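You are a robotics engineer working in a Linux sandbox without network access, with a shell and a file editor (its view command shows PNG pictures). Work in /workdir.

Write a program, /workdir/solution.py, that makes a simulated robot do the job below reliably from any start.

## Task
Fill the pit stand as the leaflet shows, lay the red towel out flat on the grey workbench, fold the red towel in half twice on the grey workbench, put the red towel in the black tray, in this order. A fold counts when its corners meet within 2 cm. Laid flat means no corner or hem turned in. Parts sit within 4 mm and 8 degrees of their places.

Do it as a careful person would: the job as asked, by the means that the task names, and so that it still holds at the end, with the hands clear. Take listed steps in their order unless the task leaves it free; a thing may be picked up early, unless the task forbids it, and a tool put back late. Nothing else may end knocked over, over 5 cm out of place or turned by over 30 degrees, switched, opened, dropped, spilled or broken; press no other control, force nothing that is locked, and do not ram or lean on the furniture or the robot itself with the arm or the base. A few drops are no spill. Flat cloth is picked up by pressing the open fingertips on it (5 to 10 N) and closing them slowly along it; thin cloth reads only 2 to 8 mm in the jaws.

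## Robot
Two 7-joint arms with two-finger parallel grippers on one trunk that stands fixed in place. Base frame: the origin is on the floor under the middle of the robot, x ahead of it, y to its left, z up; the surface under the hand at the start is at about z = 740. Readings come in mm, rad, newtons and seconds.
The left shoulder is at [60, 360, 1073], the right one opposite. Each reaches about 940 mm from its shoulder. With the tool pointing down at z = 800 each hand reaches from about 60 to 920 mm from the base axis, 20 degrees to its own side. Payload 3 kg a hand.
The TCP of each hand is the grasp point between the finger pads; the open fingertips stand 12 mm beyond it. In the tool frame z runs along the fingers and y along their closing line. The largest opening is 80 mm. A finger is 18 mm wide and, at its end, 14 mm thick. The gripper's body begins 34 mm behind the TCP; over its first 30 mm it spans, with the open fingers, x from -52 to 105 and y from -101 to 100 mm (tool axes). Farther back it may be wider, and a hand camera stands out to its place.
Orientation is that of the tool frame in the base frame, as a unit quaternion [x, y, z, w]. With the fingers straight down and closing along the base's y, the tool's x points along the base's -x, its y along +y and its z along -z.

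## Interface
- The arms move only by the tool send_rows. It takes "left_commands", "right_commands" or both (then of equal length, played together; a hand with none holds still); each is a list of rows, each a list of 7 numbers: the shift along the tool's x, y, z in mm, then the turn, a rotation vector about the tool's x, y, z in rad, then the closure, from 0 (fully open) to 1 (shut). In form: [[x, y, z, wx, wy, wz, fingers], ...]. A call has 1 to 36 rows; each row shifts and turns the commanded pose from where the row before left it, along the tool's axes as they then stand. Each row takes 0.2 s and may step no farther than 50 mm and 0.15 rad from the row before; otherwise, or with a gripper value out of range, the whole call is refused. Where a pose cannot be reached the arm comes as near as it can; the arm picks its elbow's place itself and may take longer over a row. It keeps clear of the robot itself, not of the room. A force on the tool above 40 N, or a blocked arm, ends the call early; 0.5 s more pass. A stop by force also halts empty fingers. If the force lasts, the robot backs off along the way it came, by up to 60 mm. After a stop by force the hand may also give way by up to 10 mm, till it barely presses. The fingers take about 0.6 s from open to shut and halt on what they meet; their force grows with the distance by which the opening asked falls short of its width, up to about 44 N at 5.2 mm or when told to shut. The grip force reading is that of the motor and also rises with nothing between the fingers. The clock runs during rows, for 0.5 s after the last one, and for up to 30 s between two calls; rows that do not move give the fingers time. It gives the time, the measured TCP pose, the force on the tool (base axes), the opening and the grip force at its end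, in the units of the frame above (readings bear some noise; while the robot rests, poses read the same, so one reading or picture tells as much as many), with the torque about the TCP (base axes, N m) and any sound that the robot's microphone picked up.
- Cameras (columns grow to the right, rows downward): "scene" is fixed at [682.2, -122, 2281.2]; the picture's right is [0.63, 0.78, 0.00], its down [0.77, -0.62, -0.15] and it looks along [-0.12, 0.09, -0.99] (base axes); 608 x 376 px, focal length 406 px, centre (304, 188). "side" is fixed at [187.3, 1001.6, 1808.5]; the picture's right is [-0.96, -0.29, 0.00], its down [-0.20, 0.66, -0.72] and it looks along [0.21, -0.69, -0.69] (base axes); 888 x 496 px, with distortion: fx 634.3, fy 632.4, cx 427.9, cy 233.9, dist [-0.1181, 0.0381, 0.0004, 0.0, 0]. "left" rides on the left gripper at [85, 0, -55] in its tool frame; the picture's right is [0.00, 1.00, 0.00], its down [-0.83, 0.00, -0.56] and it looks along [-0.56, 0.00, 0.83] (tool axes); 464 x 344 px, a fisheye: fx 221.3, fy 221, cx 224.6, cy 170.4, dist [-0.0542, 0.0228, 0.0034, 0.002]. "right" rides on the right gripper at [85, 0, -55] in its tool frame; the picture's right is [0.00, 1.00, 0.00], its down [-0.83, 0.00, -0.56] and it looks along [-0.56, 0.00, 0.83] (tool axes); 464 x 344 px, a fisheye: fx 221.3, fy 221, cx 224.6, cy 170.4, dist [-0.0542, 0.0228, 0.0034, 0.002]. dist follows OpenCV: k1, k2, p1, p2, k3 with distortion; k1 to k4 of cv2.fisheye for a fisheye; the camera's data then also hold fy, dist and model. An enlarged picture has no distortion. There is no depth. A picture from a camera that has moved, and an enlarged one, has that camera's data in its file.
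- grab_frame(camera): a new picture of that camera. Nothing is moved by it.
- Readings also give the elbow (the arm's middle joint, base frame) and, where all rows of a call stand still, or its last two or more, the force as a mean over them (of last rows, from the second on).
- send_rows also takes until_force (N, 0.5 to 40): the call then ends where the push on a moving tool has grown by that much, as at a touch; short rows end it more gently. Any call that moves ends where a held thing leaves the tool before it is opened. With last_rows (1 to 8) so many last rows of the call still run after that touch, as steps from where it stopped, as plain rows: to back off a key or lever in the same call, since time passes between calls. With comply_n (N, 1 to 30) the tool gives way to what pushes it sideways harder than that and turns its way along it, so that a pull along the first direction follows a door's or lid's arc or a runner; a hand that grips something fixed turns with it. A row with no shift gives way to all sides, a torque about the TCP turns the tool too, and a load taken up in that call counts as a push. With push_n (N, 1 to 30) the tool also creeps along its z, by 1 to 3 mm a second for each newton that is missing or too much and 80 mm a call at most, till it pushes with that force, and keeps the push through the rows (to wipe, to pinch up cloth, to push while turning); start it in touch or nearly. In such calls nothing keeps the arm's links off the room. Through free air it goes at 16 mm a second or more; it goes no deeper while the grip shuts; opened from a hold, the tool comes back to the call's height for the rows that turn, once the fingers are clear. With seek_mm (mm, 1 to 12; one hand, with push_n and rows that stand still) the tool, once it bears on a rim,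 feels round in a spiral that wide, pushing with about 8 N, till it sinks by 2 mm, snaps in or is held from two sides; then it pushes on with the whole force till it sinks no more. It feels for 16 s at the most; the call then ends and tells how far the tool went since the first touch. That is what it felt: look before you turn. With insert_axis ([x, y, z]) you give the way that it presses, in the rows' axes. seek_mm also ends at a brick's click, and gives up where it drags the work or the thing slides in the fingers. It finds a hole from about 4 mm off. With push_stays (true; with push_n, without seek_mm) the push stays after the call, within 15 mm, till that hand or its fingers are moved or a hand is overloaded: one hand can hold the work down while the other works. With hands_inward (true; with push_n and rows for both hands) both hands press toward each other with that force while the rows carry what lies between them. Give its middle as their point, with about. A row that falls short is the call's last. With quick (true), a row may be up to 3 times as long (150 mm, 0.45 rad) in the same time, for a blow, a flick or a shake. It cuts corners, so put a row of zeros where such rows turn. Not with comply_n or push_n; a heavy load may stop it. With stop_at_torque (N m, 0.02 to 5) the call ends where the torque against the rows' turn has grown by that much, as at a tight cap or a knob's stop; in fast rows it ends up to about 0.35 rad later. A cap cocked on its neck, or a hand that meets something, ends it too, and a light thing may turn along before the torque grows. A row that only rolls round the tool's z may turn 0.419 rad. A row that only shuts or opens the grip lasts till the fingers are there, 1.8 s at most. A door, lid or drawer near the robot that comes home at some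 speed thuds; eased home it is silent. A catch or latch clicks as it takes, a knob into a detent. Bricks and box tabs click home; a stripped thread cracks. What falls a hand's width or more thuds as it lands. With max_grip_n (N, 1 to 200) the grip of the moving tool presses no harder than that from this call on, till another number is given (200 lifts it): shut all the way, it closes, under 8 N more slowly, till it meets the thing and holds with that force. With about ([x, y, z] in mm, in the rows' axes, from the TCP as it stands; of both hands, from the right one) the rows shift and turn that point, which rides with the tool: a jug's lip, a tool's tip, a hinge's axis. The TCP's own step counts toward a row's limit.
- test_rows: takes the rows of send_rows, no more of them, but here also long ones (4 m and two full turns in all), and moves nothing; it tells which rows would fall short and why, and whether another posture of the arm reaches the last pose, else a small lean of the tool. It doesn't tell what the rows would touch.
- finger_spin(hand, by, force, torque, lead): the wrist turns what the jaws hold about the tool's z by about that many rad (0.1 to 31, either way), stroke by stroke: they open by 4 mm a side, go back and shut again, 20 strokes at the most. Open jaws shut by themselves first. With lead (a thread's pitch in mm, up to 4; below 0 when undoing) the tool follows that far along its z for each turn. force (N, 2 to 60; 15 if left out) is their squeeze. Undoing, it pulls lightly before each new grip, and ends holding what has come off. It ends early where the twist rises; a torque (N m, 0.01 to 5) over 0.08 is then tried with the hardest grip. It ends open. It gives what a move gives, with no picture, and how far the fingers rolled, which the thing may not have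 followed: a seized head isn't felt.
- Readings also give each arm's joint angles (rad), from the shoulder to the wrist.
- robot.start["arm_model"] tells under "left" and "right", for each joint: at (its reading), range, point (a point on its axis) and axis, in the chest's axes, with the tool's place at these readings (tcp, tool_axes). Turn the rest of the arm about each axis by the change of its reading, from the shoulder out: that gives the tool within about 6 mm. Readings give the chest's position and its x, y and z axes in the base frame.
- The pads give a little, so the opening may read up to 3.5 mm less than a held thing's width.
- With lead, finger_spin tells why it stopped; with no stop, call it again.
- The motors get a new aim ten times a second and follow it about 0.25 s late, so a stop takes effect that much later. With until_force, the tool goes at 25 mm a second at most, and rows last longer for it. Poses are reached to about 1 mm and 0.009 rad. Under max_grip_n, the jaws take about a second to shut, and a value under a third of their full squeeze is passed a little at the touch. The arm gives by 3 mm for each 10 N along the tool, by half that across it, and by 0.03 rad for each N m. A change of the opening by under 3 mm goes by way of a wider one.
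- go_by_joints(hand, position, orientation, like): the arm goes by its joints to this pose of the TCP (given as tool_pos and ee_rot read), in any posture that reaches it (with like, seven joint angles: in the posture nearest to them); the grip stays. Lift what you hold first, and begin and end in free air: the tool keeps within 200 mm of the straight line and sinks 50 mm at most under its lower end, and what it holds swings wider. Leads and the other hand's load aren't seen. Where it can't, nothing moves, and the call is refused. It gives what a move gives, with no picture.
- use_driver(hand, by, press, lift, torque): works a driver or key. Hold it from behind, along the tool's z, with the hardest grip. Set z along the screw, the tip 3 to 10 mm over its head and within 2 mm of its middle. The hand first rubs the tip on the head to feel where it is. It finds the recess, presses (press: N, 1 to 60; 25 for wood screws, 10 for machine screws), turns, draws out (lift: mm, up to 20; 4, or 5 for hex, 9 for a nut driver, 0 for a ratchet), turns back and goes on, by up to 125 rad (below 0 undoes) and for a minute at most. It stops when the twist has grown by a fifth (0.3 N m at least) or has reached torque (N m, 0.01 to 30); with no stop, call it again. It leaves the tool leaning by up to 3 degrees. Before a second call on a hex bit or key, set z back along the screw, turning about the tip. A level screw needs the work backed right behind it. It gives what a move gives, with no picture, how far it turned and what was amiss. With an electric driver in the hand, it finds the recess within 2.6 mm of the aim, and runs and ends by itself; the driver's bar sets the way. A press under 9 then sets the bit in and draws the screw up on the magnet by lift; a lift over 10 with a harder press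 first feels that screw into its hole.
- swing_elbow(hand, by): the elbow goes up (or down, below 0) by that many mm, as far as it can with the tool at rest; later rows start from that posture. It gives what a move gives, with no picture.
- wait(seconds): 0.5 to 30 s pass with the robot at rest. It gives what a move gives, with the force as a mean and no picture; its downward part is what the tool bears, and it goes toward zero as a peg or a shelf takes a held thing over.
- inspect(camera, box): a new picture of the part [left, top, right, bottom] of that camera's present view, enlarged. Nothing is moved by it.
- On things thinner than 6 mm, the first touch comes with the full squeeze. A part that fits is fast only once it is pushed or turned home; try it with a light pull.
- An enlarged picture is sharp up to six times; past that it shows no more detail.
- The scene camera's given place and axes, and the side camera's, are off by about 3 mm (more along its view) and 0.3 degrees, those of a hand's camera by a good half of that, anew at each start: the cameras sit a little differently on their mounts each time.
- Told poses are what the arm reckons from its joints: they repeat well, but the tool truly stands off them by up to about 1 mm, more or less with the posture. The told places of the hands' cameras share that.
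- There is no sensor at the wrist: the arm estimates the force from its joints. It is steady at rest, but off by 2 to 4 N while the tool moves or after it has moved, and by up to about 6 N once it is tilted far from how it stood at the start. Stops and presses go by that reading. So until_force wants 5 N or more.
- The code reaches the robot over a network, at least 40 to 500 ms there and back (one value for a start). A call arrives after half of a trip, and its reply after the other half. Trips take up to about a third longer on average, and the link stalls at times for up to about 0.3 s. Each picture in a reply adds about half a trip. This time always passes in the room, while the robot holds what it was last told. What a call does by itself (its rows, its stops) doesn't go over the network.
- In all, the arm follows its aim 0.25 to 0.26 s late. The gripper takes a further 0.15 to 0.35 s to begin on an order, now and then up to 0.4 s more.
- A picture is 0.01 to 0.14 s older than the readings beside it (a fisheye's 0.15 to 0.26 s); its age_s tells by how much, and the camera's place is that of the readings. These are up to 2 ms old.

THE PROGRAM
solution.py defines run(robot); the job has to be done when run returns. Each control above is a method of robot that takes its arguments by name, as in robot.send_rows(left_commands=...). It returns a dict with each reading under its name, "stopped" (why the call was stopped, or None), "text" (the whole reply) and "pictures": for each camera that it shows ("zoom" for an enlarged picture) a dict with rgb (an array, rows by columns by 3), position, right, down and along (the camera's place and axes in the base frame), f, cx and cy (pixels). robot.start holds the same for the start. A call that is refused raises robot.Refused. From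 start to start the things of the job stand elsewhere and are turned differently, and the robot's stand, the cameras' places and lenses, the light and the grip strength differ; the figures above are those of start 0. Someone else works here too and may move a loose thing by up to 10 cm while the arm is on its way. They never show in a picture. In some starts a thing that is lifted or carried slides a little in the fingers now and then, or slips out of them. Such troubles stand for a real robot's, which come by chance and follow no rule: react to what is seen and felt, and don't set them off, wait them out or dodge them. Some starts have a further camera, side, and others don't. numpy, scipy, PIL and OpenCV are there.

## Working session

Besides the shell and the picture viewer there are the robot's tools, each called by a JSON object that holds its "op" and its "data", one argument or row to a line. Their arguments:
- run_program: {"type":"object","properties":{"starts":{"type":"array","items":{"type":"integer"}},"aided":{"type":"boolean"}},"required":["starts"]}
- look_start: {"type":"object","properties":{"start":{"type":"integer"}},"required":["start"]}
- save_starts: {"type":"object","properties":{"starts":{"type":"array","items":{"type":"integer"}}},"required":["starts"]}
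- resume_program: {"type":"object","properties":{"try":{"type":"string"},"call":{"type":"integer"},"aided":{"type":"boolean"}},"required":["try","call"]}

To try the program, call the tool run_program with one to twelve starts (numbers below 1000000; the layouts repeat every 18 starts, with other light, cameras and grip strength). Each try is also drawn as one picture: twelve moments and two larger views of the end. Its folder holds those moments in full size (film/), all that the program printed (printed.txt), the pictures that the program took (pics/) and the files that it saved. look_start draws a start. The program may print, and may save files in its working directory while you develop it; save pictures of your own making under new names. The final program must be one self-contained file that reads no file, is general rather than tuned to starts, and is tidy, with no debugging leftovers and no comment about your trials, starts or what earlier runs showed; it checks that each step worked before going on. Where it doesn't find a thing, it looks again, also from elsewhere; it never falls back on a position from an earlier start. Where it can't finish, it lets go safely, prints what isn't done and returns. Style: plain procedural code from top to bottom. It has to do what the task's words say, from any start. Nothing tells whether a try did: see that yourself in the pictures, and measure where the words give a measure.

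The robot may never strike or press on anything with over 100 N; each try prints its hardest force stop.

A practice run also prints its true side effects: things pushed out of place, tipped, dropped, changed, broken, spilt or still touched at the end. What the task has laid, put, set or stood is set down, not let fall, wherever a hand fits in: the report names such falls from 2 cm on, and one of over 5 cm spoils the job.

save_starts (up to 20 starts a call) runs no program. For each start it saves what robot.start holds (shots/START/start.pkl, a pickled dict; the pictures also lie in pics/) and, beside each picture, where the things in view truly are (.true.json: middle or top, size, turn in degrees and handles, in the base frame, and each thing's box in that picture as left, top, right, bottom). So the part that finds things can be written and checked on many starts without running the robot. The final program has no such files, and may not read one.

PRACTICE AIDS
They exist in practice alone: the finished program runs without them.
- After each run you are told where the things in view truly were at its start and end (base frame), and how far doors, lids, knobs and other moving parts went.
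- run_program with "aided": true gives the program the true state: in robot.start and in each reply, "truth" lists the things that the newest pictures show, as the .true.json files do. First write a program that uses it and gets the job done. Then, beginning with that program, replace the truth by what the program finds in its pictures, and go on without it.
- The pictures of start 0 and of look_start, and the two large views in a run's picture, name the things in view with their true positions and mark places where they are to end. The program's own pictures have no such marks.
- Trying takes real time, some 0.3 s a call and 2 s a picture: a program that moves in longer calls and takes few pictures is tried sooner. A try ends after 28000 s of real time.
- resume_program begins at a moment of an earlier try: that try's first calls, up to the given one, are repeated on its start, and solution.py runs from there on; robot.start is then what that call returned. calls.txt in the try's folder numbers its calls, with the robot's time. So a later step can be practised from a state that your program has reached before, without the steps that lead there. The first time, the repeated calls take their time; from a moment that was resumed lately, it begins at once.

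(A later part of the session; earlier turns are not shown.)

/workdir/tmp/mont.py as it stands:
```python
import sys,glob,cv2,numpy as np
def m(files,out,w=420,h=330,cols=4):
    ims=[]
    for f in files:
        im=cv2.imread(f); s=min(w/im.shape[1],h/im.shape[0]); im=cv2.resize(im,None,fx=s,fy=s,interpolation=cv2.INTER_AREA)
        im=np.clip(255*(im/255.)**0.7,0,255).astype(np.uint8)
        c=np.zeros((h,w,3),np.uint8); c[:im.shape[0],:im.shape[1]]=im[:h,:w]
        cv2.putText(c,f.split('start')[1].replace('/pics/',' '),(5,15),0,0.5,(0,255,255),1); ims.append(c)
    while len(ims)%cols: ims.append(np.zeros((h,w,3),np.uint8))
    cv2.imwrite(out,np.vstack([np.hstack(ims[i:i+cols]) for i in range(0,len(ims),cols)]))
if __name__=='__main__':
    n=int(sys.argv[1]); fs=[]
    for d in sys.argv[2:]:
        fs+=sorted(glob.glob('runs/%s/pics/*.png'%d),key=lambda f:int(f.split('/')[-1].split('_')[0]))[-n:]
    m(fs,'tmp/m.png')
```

{"op": "run_program", "data": {
  "starts": [204,205,206,207,208,209,210,211,212,213]
}}

```text
start 204: the program ran to its end; ended at 990 s after 612 calls; force stops 0; side effects: none; picture: runs/048_start204/film.png
truly, at the start (base frame, mm): pit stand middle [347.0, 393.0, 751.0], turned -91.0 degrees; red oil tube middle [540.0, 24.0, 779.0], turned 47.0 degrees; yellow oil tube middle [661.0, 339.0, 779.0], turned -126.0 degrees; green oil tube middle [667.0, 290.0, 779.0], turned -157.0 degrees; hard case battery middle [601.0, 156.0, 769.0], turned 86.0 degrees; hard case battery middle [394.0, 214.0, 769.0], turned 71.0 degrees; purple nut driver middle [496.0, 290.0, 754.0], turned -90.0 degrees; orange nut driver middle [496.0, 386.0, 754.0], turned -90.0 degrees; teal nut driver middle [496.0, 194.0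, 754.0], turned -90.0 degrees; pink nut driver middle [496.0, 338.0, 754.0], turned -90.0 degrees; silver nut driver middle [496.0, 242.0, 754.0], turned -90.0 degrees; red towel middle [681.0, -319.0, 758.0], its own corners [[659.0, -302.0, 743.0], [576.0, -370.0, 743.0], [800.0, -406.0, 744.0], [726.0, -185.0, 744.0]], 36% lying open; grey workbench top [670.0, 40.0, 740.0], turned 90.0 degrees; towel tray top [383.0, -277.0, 744.0], turned -92.0 degrees; pit kit board middle [530.0, 290.0, 743.0], turned -90.0 degrees; black tray middle [383.0, -277.0, 755.0], turned -92.0 degrees
truly, at the end (base frame, mm): pit stand middle [347.0, 393.0, 751.0], turned -91.0 degrees; red oil tube middle [374.0, 470.0, 784.0], turned -149.0 degrees; yellow oil tube middle [374.0, 428.0, 784.0], turned -65.0 degrees; green oil tube middle [373.0, 386.0, 784.0], turned -67.0 degrees; hard case battery middle [373.0, 346.0, 774.0], turned -90.0 degrees; hard case battery middle [372.0, 308.0, 774.0], turned 89.0 degrees; purple nut driver middle [320.0, 479.0, 791.0], turned 149.0 degrees; orange nut driver middle [320.0, 436.0, 791.0], turned 88.0 degrees; teal nut driver middle [319.0, 393.0, 791.0], turned -151.0 degrees; pink nut driver middle [319.0, 350.0, 791.0], turned 29.0 degrees; silver nut driver middle [318.0, 307.0, 791.0], turned 29.0 degrees; red towel middle [376.0, -287.0, 756.0], its own corners [[448.0, -217.0, 747.0], [452.0, -222.0, 752.0], [467.0, -226.0, 752.0], [456.0, -220.0, 765.0]], 27% lying open; grey workbench top [670.0, 40.0, 740.0], turned 90.0 degrees; towel tray top [380.0, -276.0, 744.0], turned -93.0 degrees; black tray middle [380.0, -276.0, 755.0], turned -93.0 degrees
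The stand is filled, and the towel lies folded in the tray, its corners about 13 mm apart.

start 205: the program ran to its end; ended at 1928 s after 1111 calls; force stops 0; side effects: none; picture: runs/048_start205/film.png
truly, at the start (base frame, mm): pit stand middle [394.0, 264.0, 751.0], turned -85.0 degrees; red oil tube middle [500.0, 91.0, 779.0], turned 121.0 degrees; yellow oil tube middle [576.0, 465.0, 779.0], turned -32.0 degrees; green oil tube middle [559.0, 65.0, 779.0], turned 178.0 degrees; hard case battery middle [669.0, 254.0, 775.0], turned 131.0 degrees; hard case battery middle [704.0, 345.0, 769.0], turned -166.0 degrees; purple nut driver middle [546.0, 240.0, 754.0], turned -90.0 degrees; orange nut driver middle [546.0, 336.0, 754.0], turned -90.0 degrees; teal nut driver middle [546.0, 144.0, 754.0], turned -90.0 degrees; pink nut driver middle [546.0, 288.0, 754.0], turned -90.0 degrees; silver nut driver middle [546.0, 192.0, 754.0], turned -90.0 degrees; red towel middle [723.0, -408.0, 759.0], its own corners [[709.0, -388.0, 743.0], [619.0, -460.0, 743.0], [827.0, -511.0, 744.0], [744.0, -276.0, 743.0]], 35% lying open; grey workbench top [720.0, -10.0, 740.0], turned 90.0 degrees; towel tray top [438.0, -249.0, 744.0], turned -93.0 degrees; pit kit board middle [580.0, 240.0, 743.0], turned -90.0 degrees; black tray middle [438.0, -249.0, 755.0], turned -93.0 degrees
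truly, at the end (base frame, mm): pit stand middle [394.0, 264.0, 751.0], turned -85.0 degrees; red oil tube middle [413.0, 343.0, 784.0], turned 125.0 degrees; yellow oil tube middle [416.0, 302.0, 784.0], turned 48.0 degrees; green oil tube middle [421.0, 261.0, 784.0], turned -129.0 degrees; hard case battery middle [424.0, 220.0, 774.0], turned -85.0 degrees; hard case battery middle [427.0, 182.0, 774.0], turned -85.0 degrees; purple nut driver middle [359.0, 347.0, 791.0], turned 35.0 degrees; orange nut driver middle [363.0, 304.0, 791.0], turned 35.0 degrees; teal nut driver middle [367.0, 262.0, 791.0], turned -24.0 degrees; pink nut driver middle [371.0, 219.0, 791.0], turned 35.0 degrees; silver nut driver middle [375.0, 176.0, 791.0], turned -24.0 degrees; red towel middle [441.0, -248.0, 756.0], its own corners [[521.0, -182.0, 759.0], [504.0, -176.0, 766.0], [516.0, -177.0, 747.0], [516.0, -174.0, 759.0]], 26% lying open; grey workbench top [720.0, -10.0, 740.0], turned 90.0 degrees; towel tray top [435.0, -249.0, 744.0], turned -92.0 degrees; black tray middle [435.0, -249.0, 755.0], turned -92.0 degrees
The stand is filled, and the towel lies folded in the tray, its corners about 15 mm apart.

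start 206: the program ran to its end; ended at 1112 s after 648 calls; force stops 0; side effects: none; picture: runs/048_start206/film.png
truly, at the start (base frame, mm): pit stand middle [436.0, 435.0, 751.0], turned -81.0 degrees; red oil tube middle [534.0, 42.0, 779.0], turned -47.0 degrees; yellow oil tube middle [592.0, 502.0, 779.0], turned -127.0 degrees; green oil tube middle [678.0, 362.0, 785.0], turned 145.0 degrees; hard case battery middle [504.0, 181.0, 769.0], turned -31.0 degrees; hard case battery middle [536.0, 504.0, 769.0], turned 175.0 degrees; purple nut driver middle [597.0, 340.0, 754.0], turned -88.0 degrees; orange nut driver middle [593.0, 436.0, 754.0], turned -88.0 degrees; teal nut driver middle [600.0, 244.0, 754.0], turned -88.0 degrees; pink nut driver middle [595.0, 388.0, 754.0], turned -88.0 degrees; silver nut driver middle [598.0, 292.0, 754.0], turned -88.0 degrees; red towel middle [791.0, -252.0, 758.0], its own corners [[771.0, -233.0, 743.0], [684.0, -299.0, 743.0], [910.0, -343.0, 744.0], [828.0, -101.0, 744.0]], 38% lying open; grey workbench top [770.0, 90.0, 740.0], turned 90.0 degrees; towel tray top [514.0, -200.0, 744.0], turned -85.0 degrees; pit kit board middle [631.0, 341.0, 743.0], turned -88.0 degrees; black tray middle [514.0, -200.0, 755.0], turned -85.0 degrees
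truly, at the end (base frame, mm): pit stand middle [436.0, 435.0, 751.0], turned -81.0 degrees; red oil tube middle [449.0, 516.0, 784.0], turned -38.0 degrees; yellow oil tube middle [456.0, 475.0, 784.0], turned -42.0 degrees; green oil tube middle [463.0, 433.0, 784.0], turned -149.0 degrees; hard case battery middle [470.0, 393.0, 774.0], turned 100.0 degrees; hard case battery middle [476.0, 356.0, 774.0], turned 100.0 degrees; purple nut driver middle [395.0, 515.0, 791.0], turned -141.0 degrees; orange nut driver middle [402.0, 473.0, 791.0], turned -19.0 degrees; teal nut driver middle [409.0, 430.0, 791.0], turned -21.0 degrees; pink nut driver middle [415.0, 388.0, 791.0], turned 39.0 degrees; silver nut driver middle [423.0, 346.0, 791.0], turned 39.0 degrees; red towel middle [510.0, -203.0, 757.0], its own corners [[580.0, -127.0, 748.0], [590.0, -135.0, 753.0], [582.0, -132.0, 759.0], [585.0, -136.0, 767.0]], 26% lying open; grey workbench top [770.0, 90.0, 740.0], turned 90.0 degrees; towel tray top [507.0, -208.0, 744.0], turned -86.0 degrees; black tray middle [507.0, -208.0, 755.0], turned -86.0 degrees
The stand is filled, and the towel lies folded in the tray, its corners about 18 mm apart.

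start 207: the program ran to its end; ended at 1184 s after 756 calls; force stops 0; side effects: none; picture: runs/048_start207/film.png
truly, at the start (base frame, mm): pit stand middle [355.0, 290.0, 751.0], turned -90.0 degrees; red oil tube middle [630.0, 122.0, 779.0], turned 15.0 degrees; yellow oil tube middle [665.0, 214.0, 779.0], turned 144.0 degrees; green oil tube middle [678.0, 304.0, 779.0], turned 95.0 degrees; hard case battery middle [275.0, 328.0, 769.0], turned 21.0 degrees; hard case battery middle [681.0, 389.0, 769.0], turned 72.0 degrees; purple nut driver middle [496.0, 290.0, 754.0], turned -90.0 degrees; orange nut driver middle [496.0, 386.0, 754.0], turned -90.0 degrees; teal nut driver middle [496.0, 194.0, 754.0], turned -90.0 degrees; pink nut driver middle [496.0, 338.0, 754.0], turned -90.0 degrees; silver nut driver middle [496.0, 242.0, 754.0], turned -90.0 degrees; red towel middle [686.0, -309.0, 758.0], its own corners [[666.0, -287.0, 743.0], [573.0, -346.0, 743.0], [814.0, -394.0, 744.0], [749.0, -175.0, 744.0]], 37% lying open; grey workbench top [670.0, 40.0, 740.0], turned 90.0 degrees; towel tray top [395.0, -267.0, 744.0], turned -87.0 degrees; pit kit board middle [530.0, 290.0, 743.0], turned -90.0 degrees; black tray middle [395.0, -267.0, 755.0], turned -87.0 degrees
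truly, at the end (base frame, mm): pit stand middle [355.0, 290.0, 751.0], turned -90.0 degrees; red oil tube middle [381.0, 368.0, 784.0], turned 132.0 degrees; yellow oil tube middle [381.0, 326.0, 784.0], turned -135.0 degrees; green oil tube middle [381.0, 284.0, 784.0], turned -173.0 degrees; hard case battery middle [381.0, 206.0, 774.0], turned 90.0 degrees; hard case battery middle [381.0, 244.0, 774.0], turned -90.0 degrees; purple nut driver middle [327.0, 376.0, 791.0], turned 149.0 degrees; orange nut driver middle [327.0, 333.0, 791.0], turned 30.0 degrees; teal nut driver middle [327.0, 290.0, 791.0], turned 30.0 degrees; pink nut driver middle [327.0, 247.0, 791.0], turned 30.0 degrees; silver nut driver middle [327.0, 204.0, 791.0], turned -29.0 degrees; red towel middle [389.0, -276.0, 756.0], its own corners [[469.0, -210.0, 760.0], [465.0, -205.0, 756.0], [463.0, -202.0, 747.0], [451.0, -206.0, 778.0]], 26% lying open; grey workbench top [670.0, 40.0, 740.0], turned 90.0 degrees; towel tray top [396.0, -267.0, 744.0], turned -87.0 degrees; black tray middle [396.0, -267.0, 755.0], turned -87.0 degrees
The stand is filled, and the towel lies folded in the tray, its corners about 18 mm apart.

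start 208: the program ran to its end; ended at 1754 s after 1051 calls; force stops 0; side effects: none; picture: runs/048_start208/film.png
truly, at the start (base frame, mm): pit stand middle [338.0, 290.0, 751.0], turned -95.0 degrees; red oil tube middle [637.0, 399.0, 779.0], turned -152.0 degrees; yellow oil tube middle [581.0, 153.0, 779.0], turned 77.0 degrees; green oil tube middle [492.0, 132.0, 779.0], turned 115.0 degrees; hard case battery middle [588.0, 93.0, 769.0], turned -4.0 degrees; hard case battery middle [677.0, 289.0, 769.0], turned 3.0 degrees; purple nut driver middle [496.0, 340.0, 754.0], turned -90.0 degrees; orange nut driver middle [496.0, 436.0, 754.0], turned -90.0 degrees; teal nut driver middle [496.0, 244.0, 754.0], turned -90.0 degrees; pink nut driver middle [496.0, 388.0, 754.0], turned -90.0 degrees; silver nut driver middle [496.0, 292.0, 754.0], turned -90.0 degrees; red towel middle [680.0, -238.0, 760.0], its own corners [[657.0, -218.0, 743.0], [593.0, -320.0, 743.0], [814.0, -295.0, 744.0], [676.0, -93.0, 744.0]], 37% lying open; grey workbench top [670.0, 90.0, 740.0], turned 90.0 degrees; towel tray top [394.0, -277.0, 744.0], turned -84.0 degrees; black tray middle [394.0, -277.0, 755.0], turned -84.0 degrees; pit stand leaflet middle [831.0, 251.0, 873.0], turned -90.0 degrees
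truly, at the end (base frame, mm): pit stand middle [338.0, 290.0, 751.0], turned -95.0 degrees; red oil tube middle [370.0, 365.0, 784.0], turned -112.0 degrees; yellow oil tube middle [367.0, 323.0, 784.0], turned -76.0 degrees; green oil tube middle [363.0, 282.0, 784.0], turned -161.0 degrees; hard case battery middle [356.0, 204.0, 774.0], turned 85.0 degrees; hard case battery middle [360.0, 242.0, 774.0], turned 85.0 degrees; purple nut driver middle [317.0, 378.0, 791.0], turned 24.0 degrees; orange nut driver middle [314.0, 335.0, 791.0], turned 24.0 degrees; teal nut driver middle [310.0, 292.0, 791.0], turned 24.0 degrees; pink nut driver middle [307.0, 249.0, 791.0], turned 24.0 degrees; silver nut driver middle [303.0, 206.0, 791.0], turned 24.0 degrees; red towel middle [399.0, -286.0, 756.0], its own corners [[475.0, -210.0, 747.0], [470.0, -214.0, 752.0], [471.0, -216.0, 758.0], [465.0, -212.0, 763.0]], 26% lying open; grey workbench top [670.0, 90.0, 740.0], turned 90.0 degrees; towel tray top [395.0, -281.0, 744.0], turned -85.0 degrees; black tray middle [395.0, -281.0, 755.0], turned -85.0 degrees
The stand is filled, and the towel lies folded in the tray, its corners about 12 mm apart.

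start 209: the program ran to its end; ended at 302 s after 180 calls; force stops 0; side effects: nut driver purple is still touched; picture: runs/048_start209/film.png
truly, at the start (base frame, mm): pit stand middle [407.0, 298.0, 751.0], turned -95.0 degrees; red oil tube middle [706.0, 58.0, 779.0], turned -171.0 degrees; yellow oil tube middle [693.0, 219.0, 779.0], turned -133.0 degrees; green oil tube middle [598.0, 26.0, 779.0], turned 68.0 degrees; hard case battery middle [521.0, 443.0, 769.0], turned 20.0 degrees; hard case battery middle [711.0, 327.0, 769.0], turned -136.0 degrees; purple nut driver middle [546.0, 240.0, 754.0], turned -90.0 degrees; orange nut driver middle [546.0, 336.0, 754.0], turned -90.0 degrees; teal nut driver middle [546.0, 144.0, 754.0], turned -90.0 degrees; pink nut driver middle [546.0, 288.0, 754.0], turned -90.0 degrees; silver nut driver middle [546.0, 192.0, 754.0], turned -90.0 degrees; red towel middle [717.0, -341.0, 759.0], its own corners [[699.0, -322.0, 743.0], [611.0, -387.0, 743.0], [825.0, -440.0, 744.0], [766.0, -205.0, 743.0]], 37% lying open; grey workbench top [720.0, -10.0, 740.0], turned 90.0 degrees; towel tray top [445.0, -361.0, 744.0], turned -95.0 degrees; black tray middle [445.0, -361.0, 755.0], turned -95.0 degrees; pit kit board middle [580.0, 240.0, 743.0], turned -90.0 degrees
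truly, at the end (base frame, mm): pit stand middle [408.0, 296.0, 751.0], turned -96.0 degrees; red oil tube middle [442.0, 370.0, 784.0], turned -90.0 degrees; yellow oil tube middle [438.0, 329.0, 784.0], turned -108.0 degrees; green oil tube middle [434.0, 287.0, 784.0], turned 133.0 degrees; hard case battery middle [429.0, 247.0, 774.0], turned 84.0 degrees; hard case battery middle [425.0, 209.0, 774.0], turned -96.0 degrees; purple nut driver middle [199.0, 712.0, 1008.0], turned 159.0 degrees; orange nut driver middle [546.0, 336.0, 754.0], turned -90.0 degrees; teal nut driver middle [546.0, 144.0, 754.0], turned -90.0 degrees; pink nut driver middle [546.0, 288.0, 754.0], turned -90.0 degrees; silver nut driver middle [546.0, 192.0, 754.0], turned -90.0 degrees; red towel middle [717.0, -341.0, 759.0], its own corners [[699.0, -322.0, 743.0], [611.0, -387.0, 743.0], [825.0, -440.0, 744.0], [766.0, -205.0, 743.0]], 37% lying open; grey workbench top [720.0, -10.0, 740.0], turned 90.0 degrees; towel tray top [445.0, -361.0, 744.0], turned -95.0 degrees; black tray middle [445.0, -361.0, 755.0], turned -95.0 degrees
Stopped, because the purple driver for hole 6 is not in the left hand. Not done: seat the purple driver for hole 6; seat the orange driver for hole 7; seat the teal driver for hole 8; seat the pink driver for hole 9; seat the silver driver for hole 10; lay the towel flat; fold it once; fold it again; put it in the tray, with the tray at its place.

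start 210: the program ran to its end; ended at 1581 s after 940 calls; force stops 0; side effects: none; picture: runs/048_start210/film.png
truly, at the start (base frame, mm): pit stand middle [458.0, 304.0, 751.0], turned 82.0 degrees; red oil tube middle [488.0, 3.0, 779.0], turned 92.0 degrees; yellow oil tube middle [756.0, 224.0, 779.0], turned 127.0 degrees; green oil tube middle [678.0, 88.0, 779.0], turned -8.0 degrees; hard case battery middle [777.0, 344.0, 769.0], turned 23.0 degrees; hard case battery middle [702.0, 137.0, 756.0], turned 154.0 degrees; purple nut driver middle [596.0, 290.0, 754.0], turned -90.0 degrees; orange nut driver middle [596.0, 386.0, 754.0], turned -90.0 degrees; teal nut driver middle [596.0, 194.0, 754.0], turned -90.0 degrees; pink nut driver middle [596.0, 338.0, 754.0], turned -90.0 degrees; silver nut driver middle [596.0, 242.0, 754.0], turned -90.0 degrees; red towel middle [786.0, -248.0, 758.0], its own corners [[753.0, -239.0, 743.0], [704.0, -335.0, 743.0], [933.0, -281.0, 744.0], [779.0, -100.0, 744.0]], 37% lying open; grey workbench top [770.0, 40.0, 740.0], turned 90.0 degrees; towel tray top [500.0, -246.0, 744.0], turned -84.0 degrees; pit kit board middle [630.0, 290.0, 743.0], turned -90.0 degrees; black tray middle [500.0, -246.0, 755.0], turned -84.0 degrees
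truly, at the end (base frame, mm): pit stand middle [456.0, 304.0, 751.0], turned 83.0 degrees; red oil tube middle [420.0, 230.0, 784.0], turned 149.0 degrees; yellow oil tube middle [426.0, 272.0, 784.0], turned 33.0 degrees; green oil tube middle [431.0, 312.0, 784.0], turned -20.0 degrees; hard case battery middle [436.0, 352.0, 774.0], turned -97.0 degrees; hard case battery middle [440.0, 390.0, 774.0], turned 83.0 degrees; purple nut driver middle [473.0, 215.0, 791.0], turned 82.0 degrees; orange nut driver middle [478.0, 258.0, 791.0], turned -157.0 degrees; teal nut driver middle [483.0, 301.0, 791.0], turned 142.0 degrees; pink nut driver middle [489.0, 343.0, 791.0], turned -37.0 degrees; silver nut driver middle [494.0, 386.0, 791.0], turned 142.0 degrees; red towel middle [489.0, -261.0, 756.0], its own corners [[558.0, -187.0, 763.0], [560.0, -183.0, 758.0], [555.0, -178.0, 750.0], [551.0, -187.0, 773.0]], 27% lying open; grey workbench top [770.0, 40.0, 740.0], turned 90.0 degrees; towel tray top [496.0, -246.0, 744.0], turned -84.0 degrees; black tray middle [496.0, -246.0, 755.0], turned -84.0 degrees
The stand is filled, and the towel lies folded in the tray, its corners about 18 mm apart.

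start 211: the program ran to its end; ended at 975 s after 588 calls; force stops 0; side effects: none; picture: runs/048_start211/film.png
truly, at the start (base frame, mm): pit stand middle [368.0, 272.0, 751.0], turned -88.0 degrees; red oil tube middle [518.0, 3.0, 779.0], turned -6.0 degrees; yellow oil tube middle [515.0, 455.0, 779.0], turned -14.0 degrees; green oil tube middle [648.0, 81.0, 779.0], turned 54.0 degrees; hard case battery middle [409.0, 6.0, 769.0], turned -154.0 degrees; hard case battery middle [575.0, 189.0, 775.0], turned 45.0 degrees; purple nut driver middle [496.0, 240.0, 754.0], turned -90.0 degrees; orange nut driver middle [496.0, 336.0, 754.0], turned -90.0 degrees; teal nut driver middle [496.0, 144.0, 754.0], turned -90.0 degrees; pink nut driver middle [496.0, 288.0, 754.0], turned -90.0 degrees; silver nut driver middle [496.0, 192.0, 754.0], turned -90.0 degrees; red towel middle [695.0, -327.0, 760.0], its own corners [[680.0, -295.0, 743.0], [589.0, -366.0, 743.0], [797.0, -429.0, 743.0], [760.0, -203.0, 744.0]], 33% lying open; grey workbench top [670.0, -10.0, 740.0], turned 90.0 degrees; towel tray top [389.0, -389.0, 744.0], turned -90.0 degrees; pit kit board middle [530.0, 240.0, 743.0], turned -90.0 degrees; orange t-shirt middle [670.0, 484.0, 775.0], its own corners (two of the hem, then the upper outer ends) [[674.0, 565.0, 742.0], [693.0, 489.0, 741.0], [571.0, 468.0, 741.0], [743.0, 545.0, 743.0]], the middle of its top edge [617.0, 392.0, 742.0], 17% lying open
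truly, at the end (base frame, mm): pit stand middle [368.0, 272.0, 751.0], turned -88.0 degrees; red oil tube middle [391.0, 350.0, 784.0], turned 175.0 degrees; yellow oil tube middle [393.0, 308.0, 784.0], turned 18.0 degrees; green oil tube middle [393.0, 266.0, 784.0], turned 109.0 degrees; hard case battery middle [394.0, 226.0, 774.0], turned -88.0 degrees; hard case battery middle [396.0, 188.0, 774.0], turned 91.0 degrees; purple nut driver middle [337.0, 357.0, 791.0], turned 152.0 degrees; orange nut driver middle [339.0, 314.0, 791.0], turned 32.0 degrees; teal nut driver middle [340.0, 271.0, 791.0], turned 32.0 degrees; pink nut driver middle [341.0, 228.0, 791.0], turned -28.0 degrees; silver nut driver middle [342.0, 185.0, 791.0], turned -28.0 degrees; red towel middle [392.0, -397.0, 756.0], its own corners [[467.0, -319.0, 747.0], [472.0, -334.0, 752.0], [472.0, -332.0, 757.0], [461.0, -329.0, 771.0]], 27% lying open; grey workbench top [670.0, -10.0, 740.0], turned 90.0 degrees; towel tray top [388.0, -383.0, 744.0], turned -90.0 degrees; black tray middle [388.0, -383.0, 755.0], turned -90.0 degrees
The stand is filled, and the towel lies folded in the tray, its corners about 17 mm apart.

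start 212: the program ran to its end; ended at 2077 s after 1280 calls; force stops 0; side effects: none; picture: runs/048_start212/film.png
truly, at the start (base frame, mm): pit stand middle [364.0, 344.0, 751.0], turned -94.0 degrees; red oil tube middle [275.0, 341.0, 779.0], turned 6.0 degrees; yellow oil tube middle [518.0, 110.0, 779.0], turned -44.0 degrees; green oil tube middle [676.0, 372.0, 779.0], turned -170.0 degrees; hard case battery middle [615.0, 252.0, 775.0], turned -147.0 degrees; hard case battery middle [646.0, 452.0, 769.0], turned 162.0 degrees; purple nut driver middle [496.0, 340.0, 754.0], turned -90.0 degrees; orange nut driver middle [496.0, 436.0, 754.0], turned -90.0 degrees; teal nut driver middle [496.0, 244.0, 754.0], turned -90.0 degrees; pink nut driver middle [496.0, 388.0, 754.0], turned -90.0 degrees; silver nut driver middle [496.0, 292.0, 754.0], turned -90.0 degrees; red towel middle [682.0, -316.0, 759.0], its own corners [[670.0, -287.0, 743.0], [573.0, -338.0, 743.0], [789.0, -419.0, 743.0], [758.0, -196.0, 745.0]], 34% lying open; grey workbench top [670.0, 90.0, 740.0], turned 90.0 degrees; towel tray top [397.0, -284.0, 744.0], turned -87.0 degrees; pit kit board middle [530.0, 340.0, 743.0], turned -90.0 degrees; pit stand leaflet middle [822.0, 242.0, 873.0], turned -95.0 degrees
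truly, at the end (base frame, mm): pit stand middle [363.0, 342.0, 751.0], turned -94.0 degrees; red oil tube middle [394.0, 418.0, 784.0], turned 20.0 degrees; yellow oil tube middle [391.0, 377.0, 784.0], turned 75.0 degrees; green oil tube middle [388.0, 334.0, 784.0], turned -94.0 degrees; hard case battery middle [385.0, 295.0, 774.0], turned -93.0 degrees; hard case battery middle [383.0, 257.0, 774.0], turned -94.0 degrees; purple nut driver middle [341.0, 430.0, 791.0], turned 26.0 degrees; orange nut driver middle [337.0, 387.0, 791.0], turned 86.0 degrees; teal nut driver middle [335.0, 344.0, 791.0], turned 25.0 degrees; pink nut driver middle [332.0, 301.0, 791.0], turned 26.0 degrees; silver nut driver middle [329.0, 259.0, 791.0], turned 26.0 degrees; red towel middle [409.0, -276.0, 755.0], its own corners [[480.0, -195.0, 747.0], [484.0, -199.0, 755.0], [488.0, -208.0, 758.0], [471.0, -208.0, 768.0]], 27% lying open; grey workbench top [670.0, 90.0, 740.0], turned 90.0 degrees; towel tray top [399.0, -285.0, 744.0], turned -87.0 degrees; black tray middle [399.0, -285.0, 755.0], turned -87.0 degrees
The stand is filled, and the towel lies folded in the tray, its corners about 17 mm apart.

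start 213: the program ran to its end; ended at 1151 s after 613 calls; force stops 0; side effects: none; picture: runs/048_start213/film.png
truly, at the start (base frame, mm): pit stand middle [351.0, 114.0, 751.0], turned -102.0 degrees; red oil tube middle [364.0, 268.0, 779.0], turned 78.0 degrees; yellow oil tube middle [423.0, 361.0, 779.0], turned -43.0 degrees; green oil tube middle [671.0, 334.0, 753.0], turned -80.0 degrees; hard case battery middle [649.0, 236.0, 769.0], turned -18.0 degrees; hard case battery middle [614.0, 44.0, 769.0], turned 69.0 degrees; purple nut driver middle [496.0, 190.0, 754.0], turned -90.0 degrees; orange nut driver middle [496.0, 286.0, 754.0], turned -90.0 degrees; teal nut driver middle [496.0, 94.0, 754.0], turned -90.0 degrees; pink nut driver middle [496.0, 238.0, 754.0], turned -90.0 degrees; silver nut driver middle [496.0, 142.0, 754.0], turned -90.0 degrees; red towel middle [691.0, -433.0, 758.0], its own corners [[673.0, -415.0, 743.0], [582.0, -474.0, 743.0], [805.0, -529.0, 744.0], [739.0, -288.0, 744.0]], 37% lying open; grey workbench top [670.0, -60.0, 740.0], turned 90.0 degrees; towel tray top [412.0, -332.0, 744.0], turned -93.0 degrees; black tray middle [412.0, -332.0, 755.0], turned -93.0 degrees; pit stand leaflet middle [822.0, 93.0, 873.0], turned -95.0 degrees
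truly, at the end (base frame, mm): pit stand middle [351.0, 114.0, 751.0], turned -102.0 degrees; red oil tube middle [392.0, 185.0, 784.0], turned -10.0 degrees; yellow oil tube middle [384.0, 143.0, 784.0], turned -44.0 degrees; green oil tube middle [375.0, 103.0, 784.0], turned 26.0 degrees; hard case battery middle [366.0, 63.0, 774.0], turned 78.0 degrees; hard case battery middle [358.0, 26.0, 774.0], turned -103.0 degrees; purple nut driver middle [342.0, 204.0, 791.0], turned -162.0 degrees; orange nut driver middle [333.0, 162.0, 791.0], turned -43.0 degrees; teal nut driver middle [324.0, 120.0, 791.0], turned -43.0 degrees; pink nut driver middle [315.0, 78.0, 791.0], turned -43.0 degrees; silver nut driver middle [306.0, 36.0, 791.0], turned 17.0 degrees; red towel middle [405.0, -331.0, 756.0], its own corners [[322.0, -257.0, 751.0], [335.0, -254.0, 753.0], [338.0, -255.0, 759.0], [335.0, -269.0, 767.0]], 27% lying open; grey workbench top [670.0, -60.0, 740.0], turned 90.0 degrees; towel tray top [409.0, -336.0, 744.0], turned -94.0 degrees; black tray middle [409.0, -336.0, 755.0], turned -94.0 degrees
The stand is filled, and the towel lies folded in the tray, its corners about 19 mm apart.
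```

```bash
cd /workdir; tail -32 runs/048_start209/calls.txt | cut -c1-260; ls runs/048_start209/pics | tail -14; cat tmp/pc.py; cat src/h_run.py; python3 tmp/mont.py 8 048_start209
```

```text
149 237.9 s inspect
150 240.0 s send_rows
151 242.0 s send_rows
152 243.2 s send_rows
153 244.8 s send_rows
154 249.2 s go_by_joints
155 252.7 s go_by_joints
156 253.8 s send_rows
157 255.9 s go_by_joints
158 256.9 s send_rows
159 259.6 s go_by_joints
160 260.6 s send_rows
161 262.6 s go_by_joints
162 263.6 s send_rows
163 266.1 s go_by_joints
164 267.1 s send_rows
165 269.7 s go_by_joints
166 270.7 s send_rows
167 275.7 s go_by_joints
168 276.7 s send_rows
169 282.2 s go_by_joints
170 283.2 s send_rows
171 285.4 s go_by_joints
172 286.4 s send_rows
173 288.1 s go_by_joints
174 289.1 s send_rows
175 292.2 s go_by_joints
176 293.2 s send_rows
177 295.1 s go_by_joints
178 296.3 s send_rows
179 299.3 s go_by_joints
180 301.6 s go_by_joints
165_zoom.json
165_zoom.png
166_zoom.json
166_zoom.png
167_zoom.json
167_zoom.png
168_zoom.json
168_zoom.png
169_zoom.json
169_zoom.png
170_zoom.json
170_zoom.png
175_zoom.json
175_zoom.png
# pc.py run t0 t1 [cols w h]: montage of hand pictures between two robot times
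import sys,glob,json,os
sys.path.insert(0,'/workdir/tmp'); import mont
def pics(run):
    d='/workdir/runs/'+run
    calls=[l.split() for l in open(d+'/calls.txt') if 'inspect' in l]
    fs=sorted(glob.glob(d+'/pics/*zoom.png'),key=lambda f:int(f.split('/')[-1].split('_')[0]))
    assert len(calls)==len(fs),(len(calls),len(fs))
    return [(float(c[1]),f,json.load(open(f[:-4]+'.json')),int(c[0])) for c,f in zip(calls,fs)]
if __name__=='__main__':
    P=[p for p in pics(sys.argv[1]) if float(sys.argv[2])<=p[0]<=float(sys.argv[3]) and p[2]['position'][2]<1500]
    for t,f,j,c in P: print(t,c,os.path.basename(f),j['position'],end='; ')
    a=[int(x) for x in sys.argv[4:]] or [5,320,320]
    mont.m([p[1] for p in P],os.environ.get('OUT','/workdir/tmp/m.png'),a[1],a[2],a[0])
# ---------------------------------------------------------------- the job

def what_is_left():
    """The steps that are not done, in their order."""
    parts = [f'seat the {part["name"]}' for part in S['parts'] if not part['seated']]
    steps = ['lay the towel flat', 'fold it once', 'fold it again', 'put it in the tray, with the tray at its place']
    return parts + steps[0 if S.get('folds') is None else S['folds'] + 1:]


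def park_hands():
    for hand in HANDS:
        park(hand)


def run(robot):
    prepare(robot)
    read_cameras()
    list_parts()
    tidying = [free_hands]
    try:
        fill_stand()
        persist(require, free_hands, 'tray')
        begin_with_towel()
        tidying = [set_towel_down, return_tray]
        persist(tend_towel, set_towel_down, steps=80)
        print(f'The stand is filled, and the towel lies folded in the tray, its corners about {corner_gaps()[0]:.0f} mm apart.')
    except Trouble as trouble:
        print(f'Stopped, because {trouble}. Not done: {"; ".join(what_is_left())}.')
    for step in [*tidying, park_hands]:
        with contextlib.suppress(Trouble):
            step()
```

View /workdir/tmp/m.png

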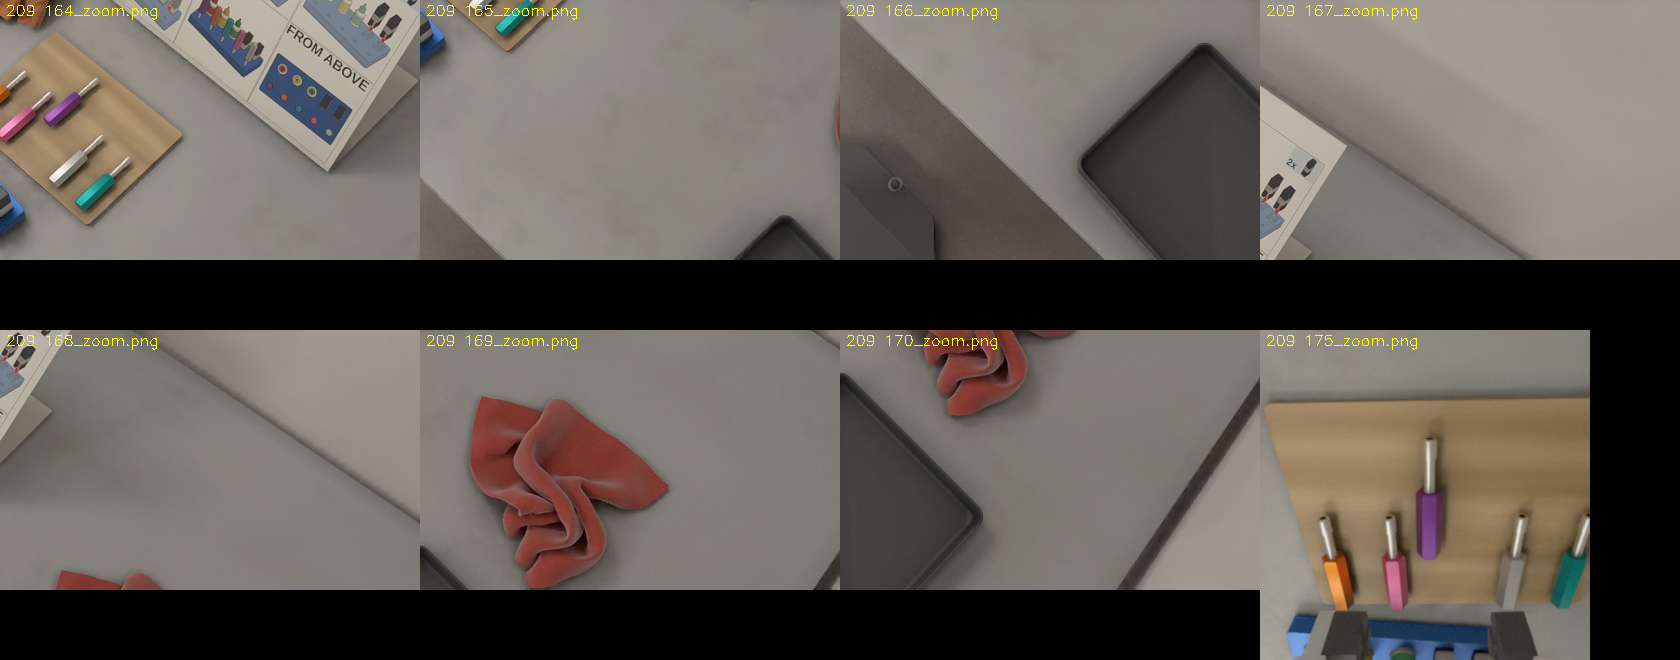

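View /workdir/runs/048_start209/film.png

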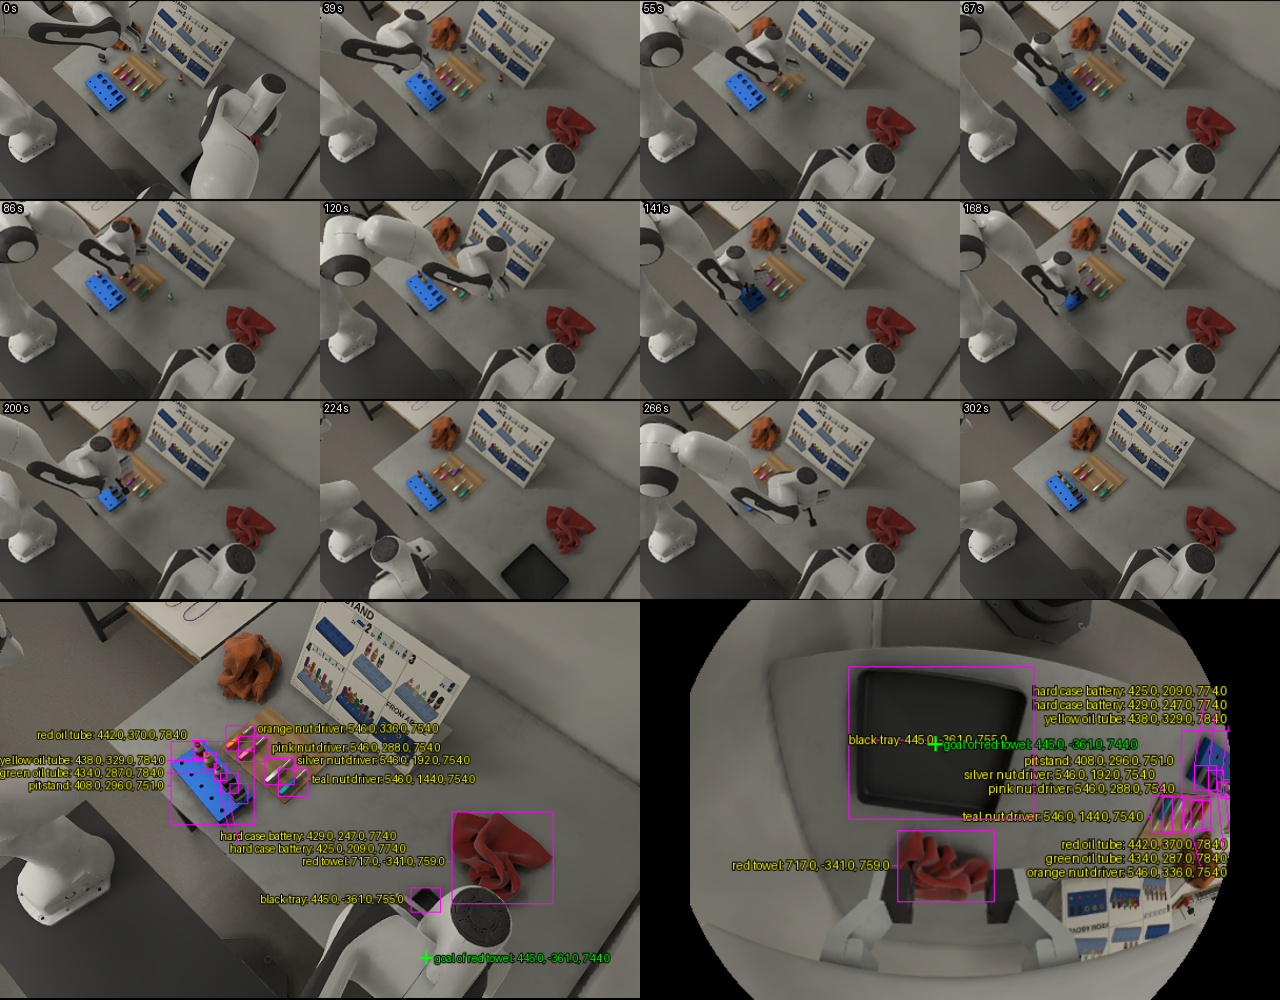

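```bash
cd /workdir && cat > solution.py <<'E'
def run(robot):
    r = robot.start
    print({k: r[k] for k in ('left_tool_pos', 'left_ee_rot', 'left_width', 'left_gripper_force')})
    r = robot.grab_frame(camera='left')
    print(r.get('truth'))
E
sed -n 95,152p runs/048_start209/calls.txt | tr '\n' ';'; grep -n "'driver'" src/[a-d]*.py | head; sed -n '/^def find_part/,/^def [a-z_]*(/p' src/d_scene.py
```

```text
95 162.4 s send_rows;96 162.5 s inspect;97 165.2 s send_rows;98 168.2 s send_rows;99 169.4 s send_rows;100 171.4 s send_rows;101 171.4 s inspect;102 172.3 s send_rows;103 175.4 s go_by_joints;104 175.4 s inspect;105 177.7 s send_rows;106 180.3 s send_rows;107 181.4 s send_rows;108 182.8 s send_rows;109 182.9 s inspect;110 184.5 s go_by_joints;111 185.7 s go_by_joints;112 186.8 s go_by_joints;113 188.1 s go_by_joints;114 188.2 s inspect;115 188.6 s inspect;116 190.3 s send_rows;117 190.4 s inspect;118 192.9 s send_rows;119 196.4 s send_rows;120 197.9 s send_rows;121 199.8 s send_rows;122 199.9 s inspect;123 200.9 s send_rows;124 205.1 s go_by_joints;125 207.6 s go_by_joints;126 210.0 s go_by_joints;127 210.1 s inspect;128 212.8 s send_rows;129 214.8 s send_rows;130 216.2 s send_rows;131 217.6 s send_rows;132 219.2 s send_rows;133 223.0 s go_by_joints;134 223.6 s inspect;135 223.8 s inspect;136 224.0 s inspect;137 224.2 s inspect;138 224.4 s inspect;139 224.6 s inspect;140 224.8 s inspect;141 225.0 s inspect;142 225.2 s inspect;143 225.4 s inspect;144 225.6 s inspect;145 225.8 s inspect;146 232.3 s go_by_joints;147 235.1 s go_by_joints;148 237.8 s go_by_joints;149 237.9 s inspect;150 240.0 s send_rows;151 242.0 s send_rows;152 243.2 s send_rows;src/c_fit.py:81:    'driver': [('pale', turned((3.8, 0), (4.5, 0.7), (4.5, 10.5), (3.6, 12.5))), ('pale', turned((3.6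, 12.5), (3.6, 34.3))),
src/c_fit.py:92:RIMS = {'tube': ring(13.2, 0), 'battery': slab(19.2, 34.2, .5, 0), 'driver': ring(5.1, 0)}
src/d_scene.py:6:           ('purple', 'driver', -85.8, -27.1), ('orange', 'driver', -42.9, -27.1), ('teal', 'driver', 0, -27.1),
src/d_scene.py:7:           ('pink', 'driver', 42.9, -27.1), ('silver', 'driver', 85.8, -27.1)]
src/d_scene.py:15:        'battery': [(np.eye(4), (18, 33, 58))], 'driver': [(np.eye(4), (19, 19, 92), 9.5)],
src/d_scene.py:26:         'driver': [(raised(ON_BACK, 8.25), range(0, 360, 6)), (raised(ON_HEAD, 91.5), range(0, 60, 20))],
src/d_scene.py:30:SURE_SCORE = {'tube': 0.57, 'battery': 0.62, 'driver': 0.64}
src/d_scene.py:188:    before_leaflet = -6 if part['kind'] == 'driver' else 45
src/d_scene.py:208:    reversed_poses = [turned_on_the_spot('driver', pose, 180)] if part['colour'] == 'silver' else []
def find_part(view, part, near=None, reach=25.0, lenience=0.0):
    """The pose of a loose part near a place, or anywhere on a chart; None if it is not seen."""
    shape, maps = SHAPES[part['kind']], features(view, part['colour'], middle_place(view), 1.1)
    if part['colour'] == 'silver':
        # Silver is as grey as the bench, so it is told by its contrast and by what has changed.
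        maps['maps'][..., 0] = maps['maps'][..., 1] * standing_out(maps)
        if view['camera'] in S['first charts']:
            maps['maps'] *= changed_since(S['first charts'][view['camera']], maps)[..., None]
            lenience = 0.2
    before_leaflet = -6 if part['kind'] == 'driver' else 45
    blank(maps, solid_of('leaflet', S['poses']['leaflet'] @ shift(on_leaflet((0, before_leaflet))[0])))
    for other in S['parts']:
        if other is not part and part['colour'] in (other['colour'], 'silver') and other['name'] in S['poses']:
            blank(maps, solid_of(other['kind'], S['poses'][other['name']]))
    places = [(near, reach)]
    if near is None:
        maps['maps'] *= (bench_margin(on_level(maps, all_pixels(maps['maps']), BENCH_Z + 30)) > -20)[..., None]
        for pose in part['not at']:
            blank(maps, solid_of(part['kind'], pose))
        places = [(place, reach) for place in likely_places(maps, 7, 25, 8)]
        if part['colour'] == 'silver' and 'board' in S['poses']:
            places.append((place_of(S['poses']['board']), 130))
    found = [search(maps, shape, RESTS[part['kind']], *place, floor_at) for place in places]
    found = [(score, pose) for score, pose in found if bench_margin(carry(pose, middle_of(shape))) > -5]
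    score, pose = max(found, key=lambda entry: entry[0], default=(0, None))
    S['score'] = score
    if score < SURE_SCORE[part['kind']] - lenience:
        return None
    # The silver driver's ends are alike in colour, so only its edges tell which way it lies.
    reversed_poses = [turned_on_the_spot('driver', pose, 180)] if part['colour'] == 'silver' else []
    return best_level_fit(view, part['kind'], pose, reversed_poses, 0.06)[0]


def charts(zoom=3.0, area=WHOLE_BENCH):
```

{"op": "resume_program", "data": {
  "try": "048_start209",
  "call": 152,
  "aided": true
}}

```text
start 209: the program ran to its end; ended at 243 s after 1 calls; force stops 0; side effects: nut driver purple is still touched; picture: runs/049_start209/film.png
truly, at the start (base frame, mm): pit stand middle [407.0, 298.0, 751.0], turned -95.0 degrees; red oil tube middle [706.0, 58.0, 779.0], turned -171.0 degrees; yellow oil tube middle [693.0, 219.0, 779.0], turned -133.0 degrees; green oil tube middle [598.0, 26.0, 779.0], turned 68.0 degrees; hard case battery middle [521.0, 443.0, 769.0], turned 20.0 degrees; hard case battery middle [711.0, 327.0, 769.0], turned -136.0 degrees; purple nut driver middle [546.0, 240.0, 754.0], turned -90.0 degrees; orange nut driver middle [546.0, 336.0, 754.0], turned -90.0 degrees; teal nut driver middle [546.0, 144.0, 754.0], turned -90.0 degrees; pink nut driver middle [546.0, 288.0, 754.0], turned -90.0 degrees; silver nut driver middle [546.0, 192.0, 754.0], turned -90.0 degrees; red towel middle [717.0, -341.0, 759.0], its own corners [[699.0, -322.0, 743.0], [611.0, -387.0, 743.0], [825.0, -440.0, 744.0], [766.0, -205.0, 743.0]], 37% lying open; grey workbench top [720.0, -10.0, 740.0], turned 90.0 degrees; towel tray top [445.0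, -361.0, 744.0], turned -95.0 degrees; black tray middle [445.0, -361.0, 755.0], turned -95.0 degrees; pit kit board middle [580.0, 240.0, 743.0], turned -90.0 degrees
truly, at the end (base frame, mm): pit stand middle [408.0, 296.0, 751.0], turned -96.0 degrees; red oil tube middle [442.0, 370.0, 784.0], turned -90.0 degrees; yellow oil tube middle [438.0, 329.0, 784.0], turned -108.0 degrees; green oil tube middle [434.0, 287.0, 784.0], turned 133.0 degrees; hard case battery middle [429.0, 247.0, 774.0], turned 84.0 degrees; hard case battery middle [425.0, 209.0, 774.0], turned -96.0 degrees; purple nut driver middle [603.0, 257.0, 754.0], turned -95.0 degrees; orange nut driver middle [546.0, 336.0, 754.0], turned -90.0 degrees; teal nut driver middle [546.0, 144.0, 754.0], turned -90.0 degrees; pink nut driver middle [546.0, 288.0, 754.0], turned -90.0 degrees; silver nut driver middle [546.0, 192.0, 754.0], turned -90.0 degrees; red towel middle [717.0, -341.0, 759.0], its own corners [[699.0, -322.0, 743.0], [611.0, -387.0, 743.0], [825.0, -440.0, 744.0], [766.0, -205.0, 743.0]], 37% lying open; grey workbench top [720.0, -10.0, 740.0], turned 90.0 degrees; towel tray top [445.0, -361.0, 744.0], turned -95.0 degrees; pit kit board middle [580.0, 240.0, 743.0], turned -90.0 degrees; orange t-shirt middle [720.0, 484.0, 775.0], its own corners (two of the hem, then the upper outer ends) [[725.0, 565.0, 742.0], [743.0, 489.0, 741.0], [622.0, 468.0, 741.0], [793.0, 545.0, 743.0]], the middle of its top edge [668.0, 392.0, 742.0], 17% lying open
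: -96.0, 'tilt': 0, 'foot_top_z': [740.0, 762.0]}, {'name': 'red oil tube', 'centre': [442.0, 370.0, 784.0], 'size': [25.0, 25.0, 78.0], 'yaw': -90.0, 'tilt': 0, 'foot_top_z': [745.0, 823.0]}, {'name': 'yellow oil tube', 'centre': [438.0, 329.0, 784.0], 'size': [25.0, 25.0, 78.0], 'yaw': -108.0, 'tilt': 0, 'foot_top_z': [745.0, 823.0]}, {'name': 'green oil tube', 'centre': [434.0, 287.0, 784.0], 'size': [25.0, 25.0, 78.0], 'yaw': 133.0, 'tilt': 0, 'foot_top_z': [745.0, 823.0]}, {'name': 'hard case battery', 'centre': [429.0, 247.0, 774.0], 'size': [18.0, 33.0, 58.0], 'yaw': 84.0, 'tilt': 0, 'foot_top_z': [745.0, 803.0]}, {'name': 'hard case battery', 'centre': [425.0, 209.0, 774.0], 'size': [18.0, 33.0, 58.0], 'yaw': -96.0, 'tilt': 0, 'foot_top_z': [745.0, 803.0]}, {'name': 'purple nut driver', 'centre': [603.0, 257.0, 754.0], 'size': [19.0, 16.0, 92.0], 'yaw': -95.0, 'tilt': 90, 'foot_top_z': [746.0, 762.0]}, {'name': 'orange nut driver', 'centre': [546.0, 336.0, 754.0], 'size': [19.0, 16.0, 92.0], 'yaw': -90.0, 'tilt': 90, 'foot_top_z': [746.0, 762.0]}, {'name': 'teal nut driver', 'centre': [546.0, 144.0, 754.0], 'size': [19.0, 16.0, 92.0], 'yaw': -90.0, 'tilt': 90, 'foot_top_z': [746.0, 762.0]}, {'name': 'pink nut driver', 'centre': [546.0, 288.0, 754.0], 'size': [19.0, 16.0, 92.0], 'yaw': -90.0, 'tilt': 90, 'foot_top_z': [746.0, 762.0]}, {'name': 'silver nut driver', 'centre': [546.0, 192.0, 754.0], 'size': [19.0, 16.0, 92.0], 'yaw': -90.0, 'tilt': 90, 'foot_top_z': [746.0, 762.0]}, {'name': 'red towel', 'centre': [717.0, -341.0, 759.0], 'corners': [[615.0, -395.0, 754.0], [825.0, -440.0, 744.0], [766.0, -205.0, 743.0], [688.0, -244.0, 748.0]], 'top_z': 798.0, 'own_corners': [[699.0, -322.0, 743.0], [611.0, -387.0, 743.0], [825.0, -440.0, 744.0], [766.0, -205.0, 743.0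]], 'lies_open': 0.37}, {'name': 'grey workbench', 'top': [720.0, -10.0, 740.0], 'size': [1230.0, 820.0], 'yaw': 90.0}, {'name': 'towel tray', 'top': [445.0, -361.0, 744.0], 'size': [214.0, 204.0], 'yaw': -95.0}, {'name': 'pit kit board', 'centre': [580.0, 240.0, 743.0], 'size': [240.0, 180.0, 6.0], 'yaw': -90.0, 'tilt': 0, 'foot_top_z': [740.0, 746.0]}, {'name': 'orange t-shirt', 'centre': [720.0, 484.0, 775.0], 'corners': [[620.0, 512.0, 746.0], [657.0, 381.0, 747.0], [805.0, 446.0, 750.0], [788.0, 592.0, 744.0]], 'top_z': 868.0, 'own_corners': [[725.0, 565.0, 742.0], [743.0, 489.0, 741.0], [622.0, 468.0, 741.0], [793.0, 545.0, 743.0]], 'lies_open': 0.17, 'neck': [668.0, 392.0, 742.0]}]
```

```bash
cd /workdir && cp tmp/sol_048.py solution.py; ls runs | tail -2; ls runs/049*/pics | tail
```

```text
048_start213
049_start209
180_left.json
180_left.png
```

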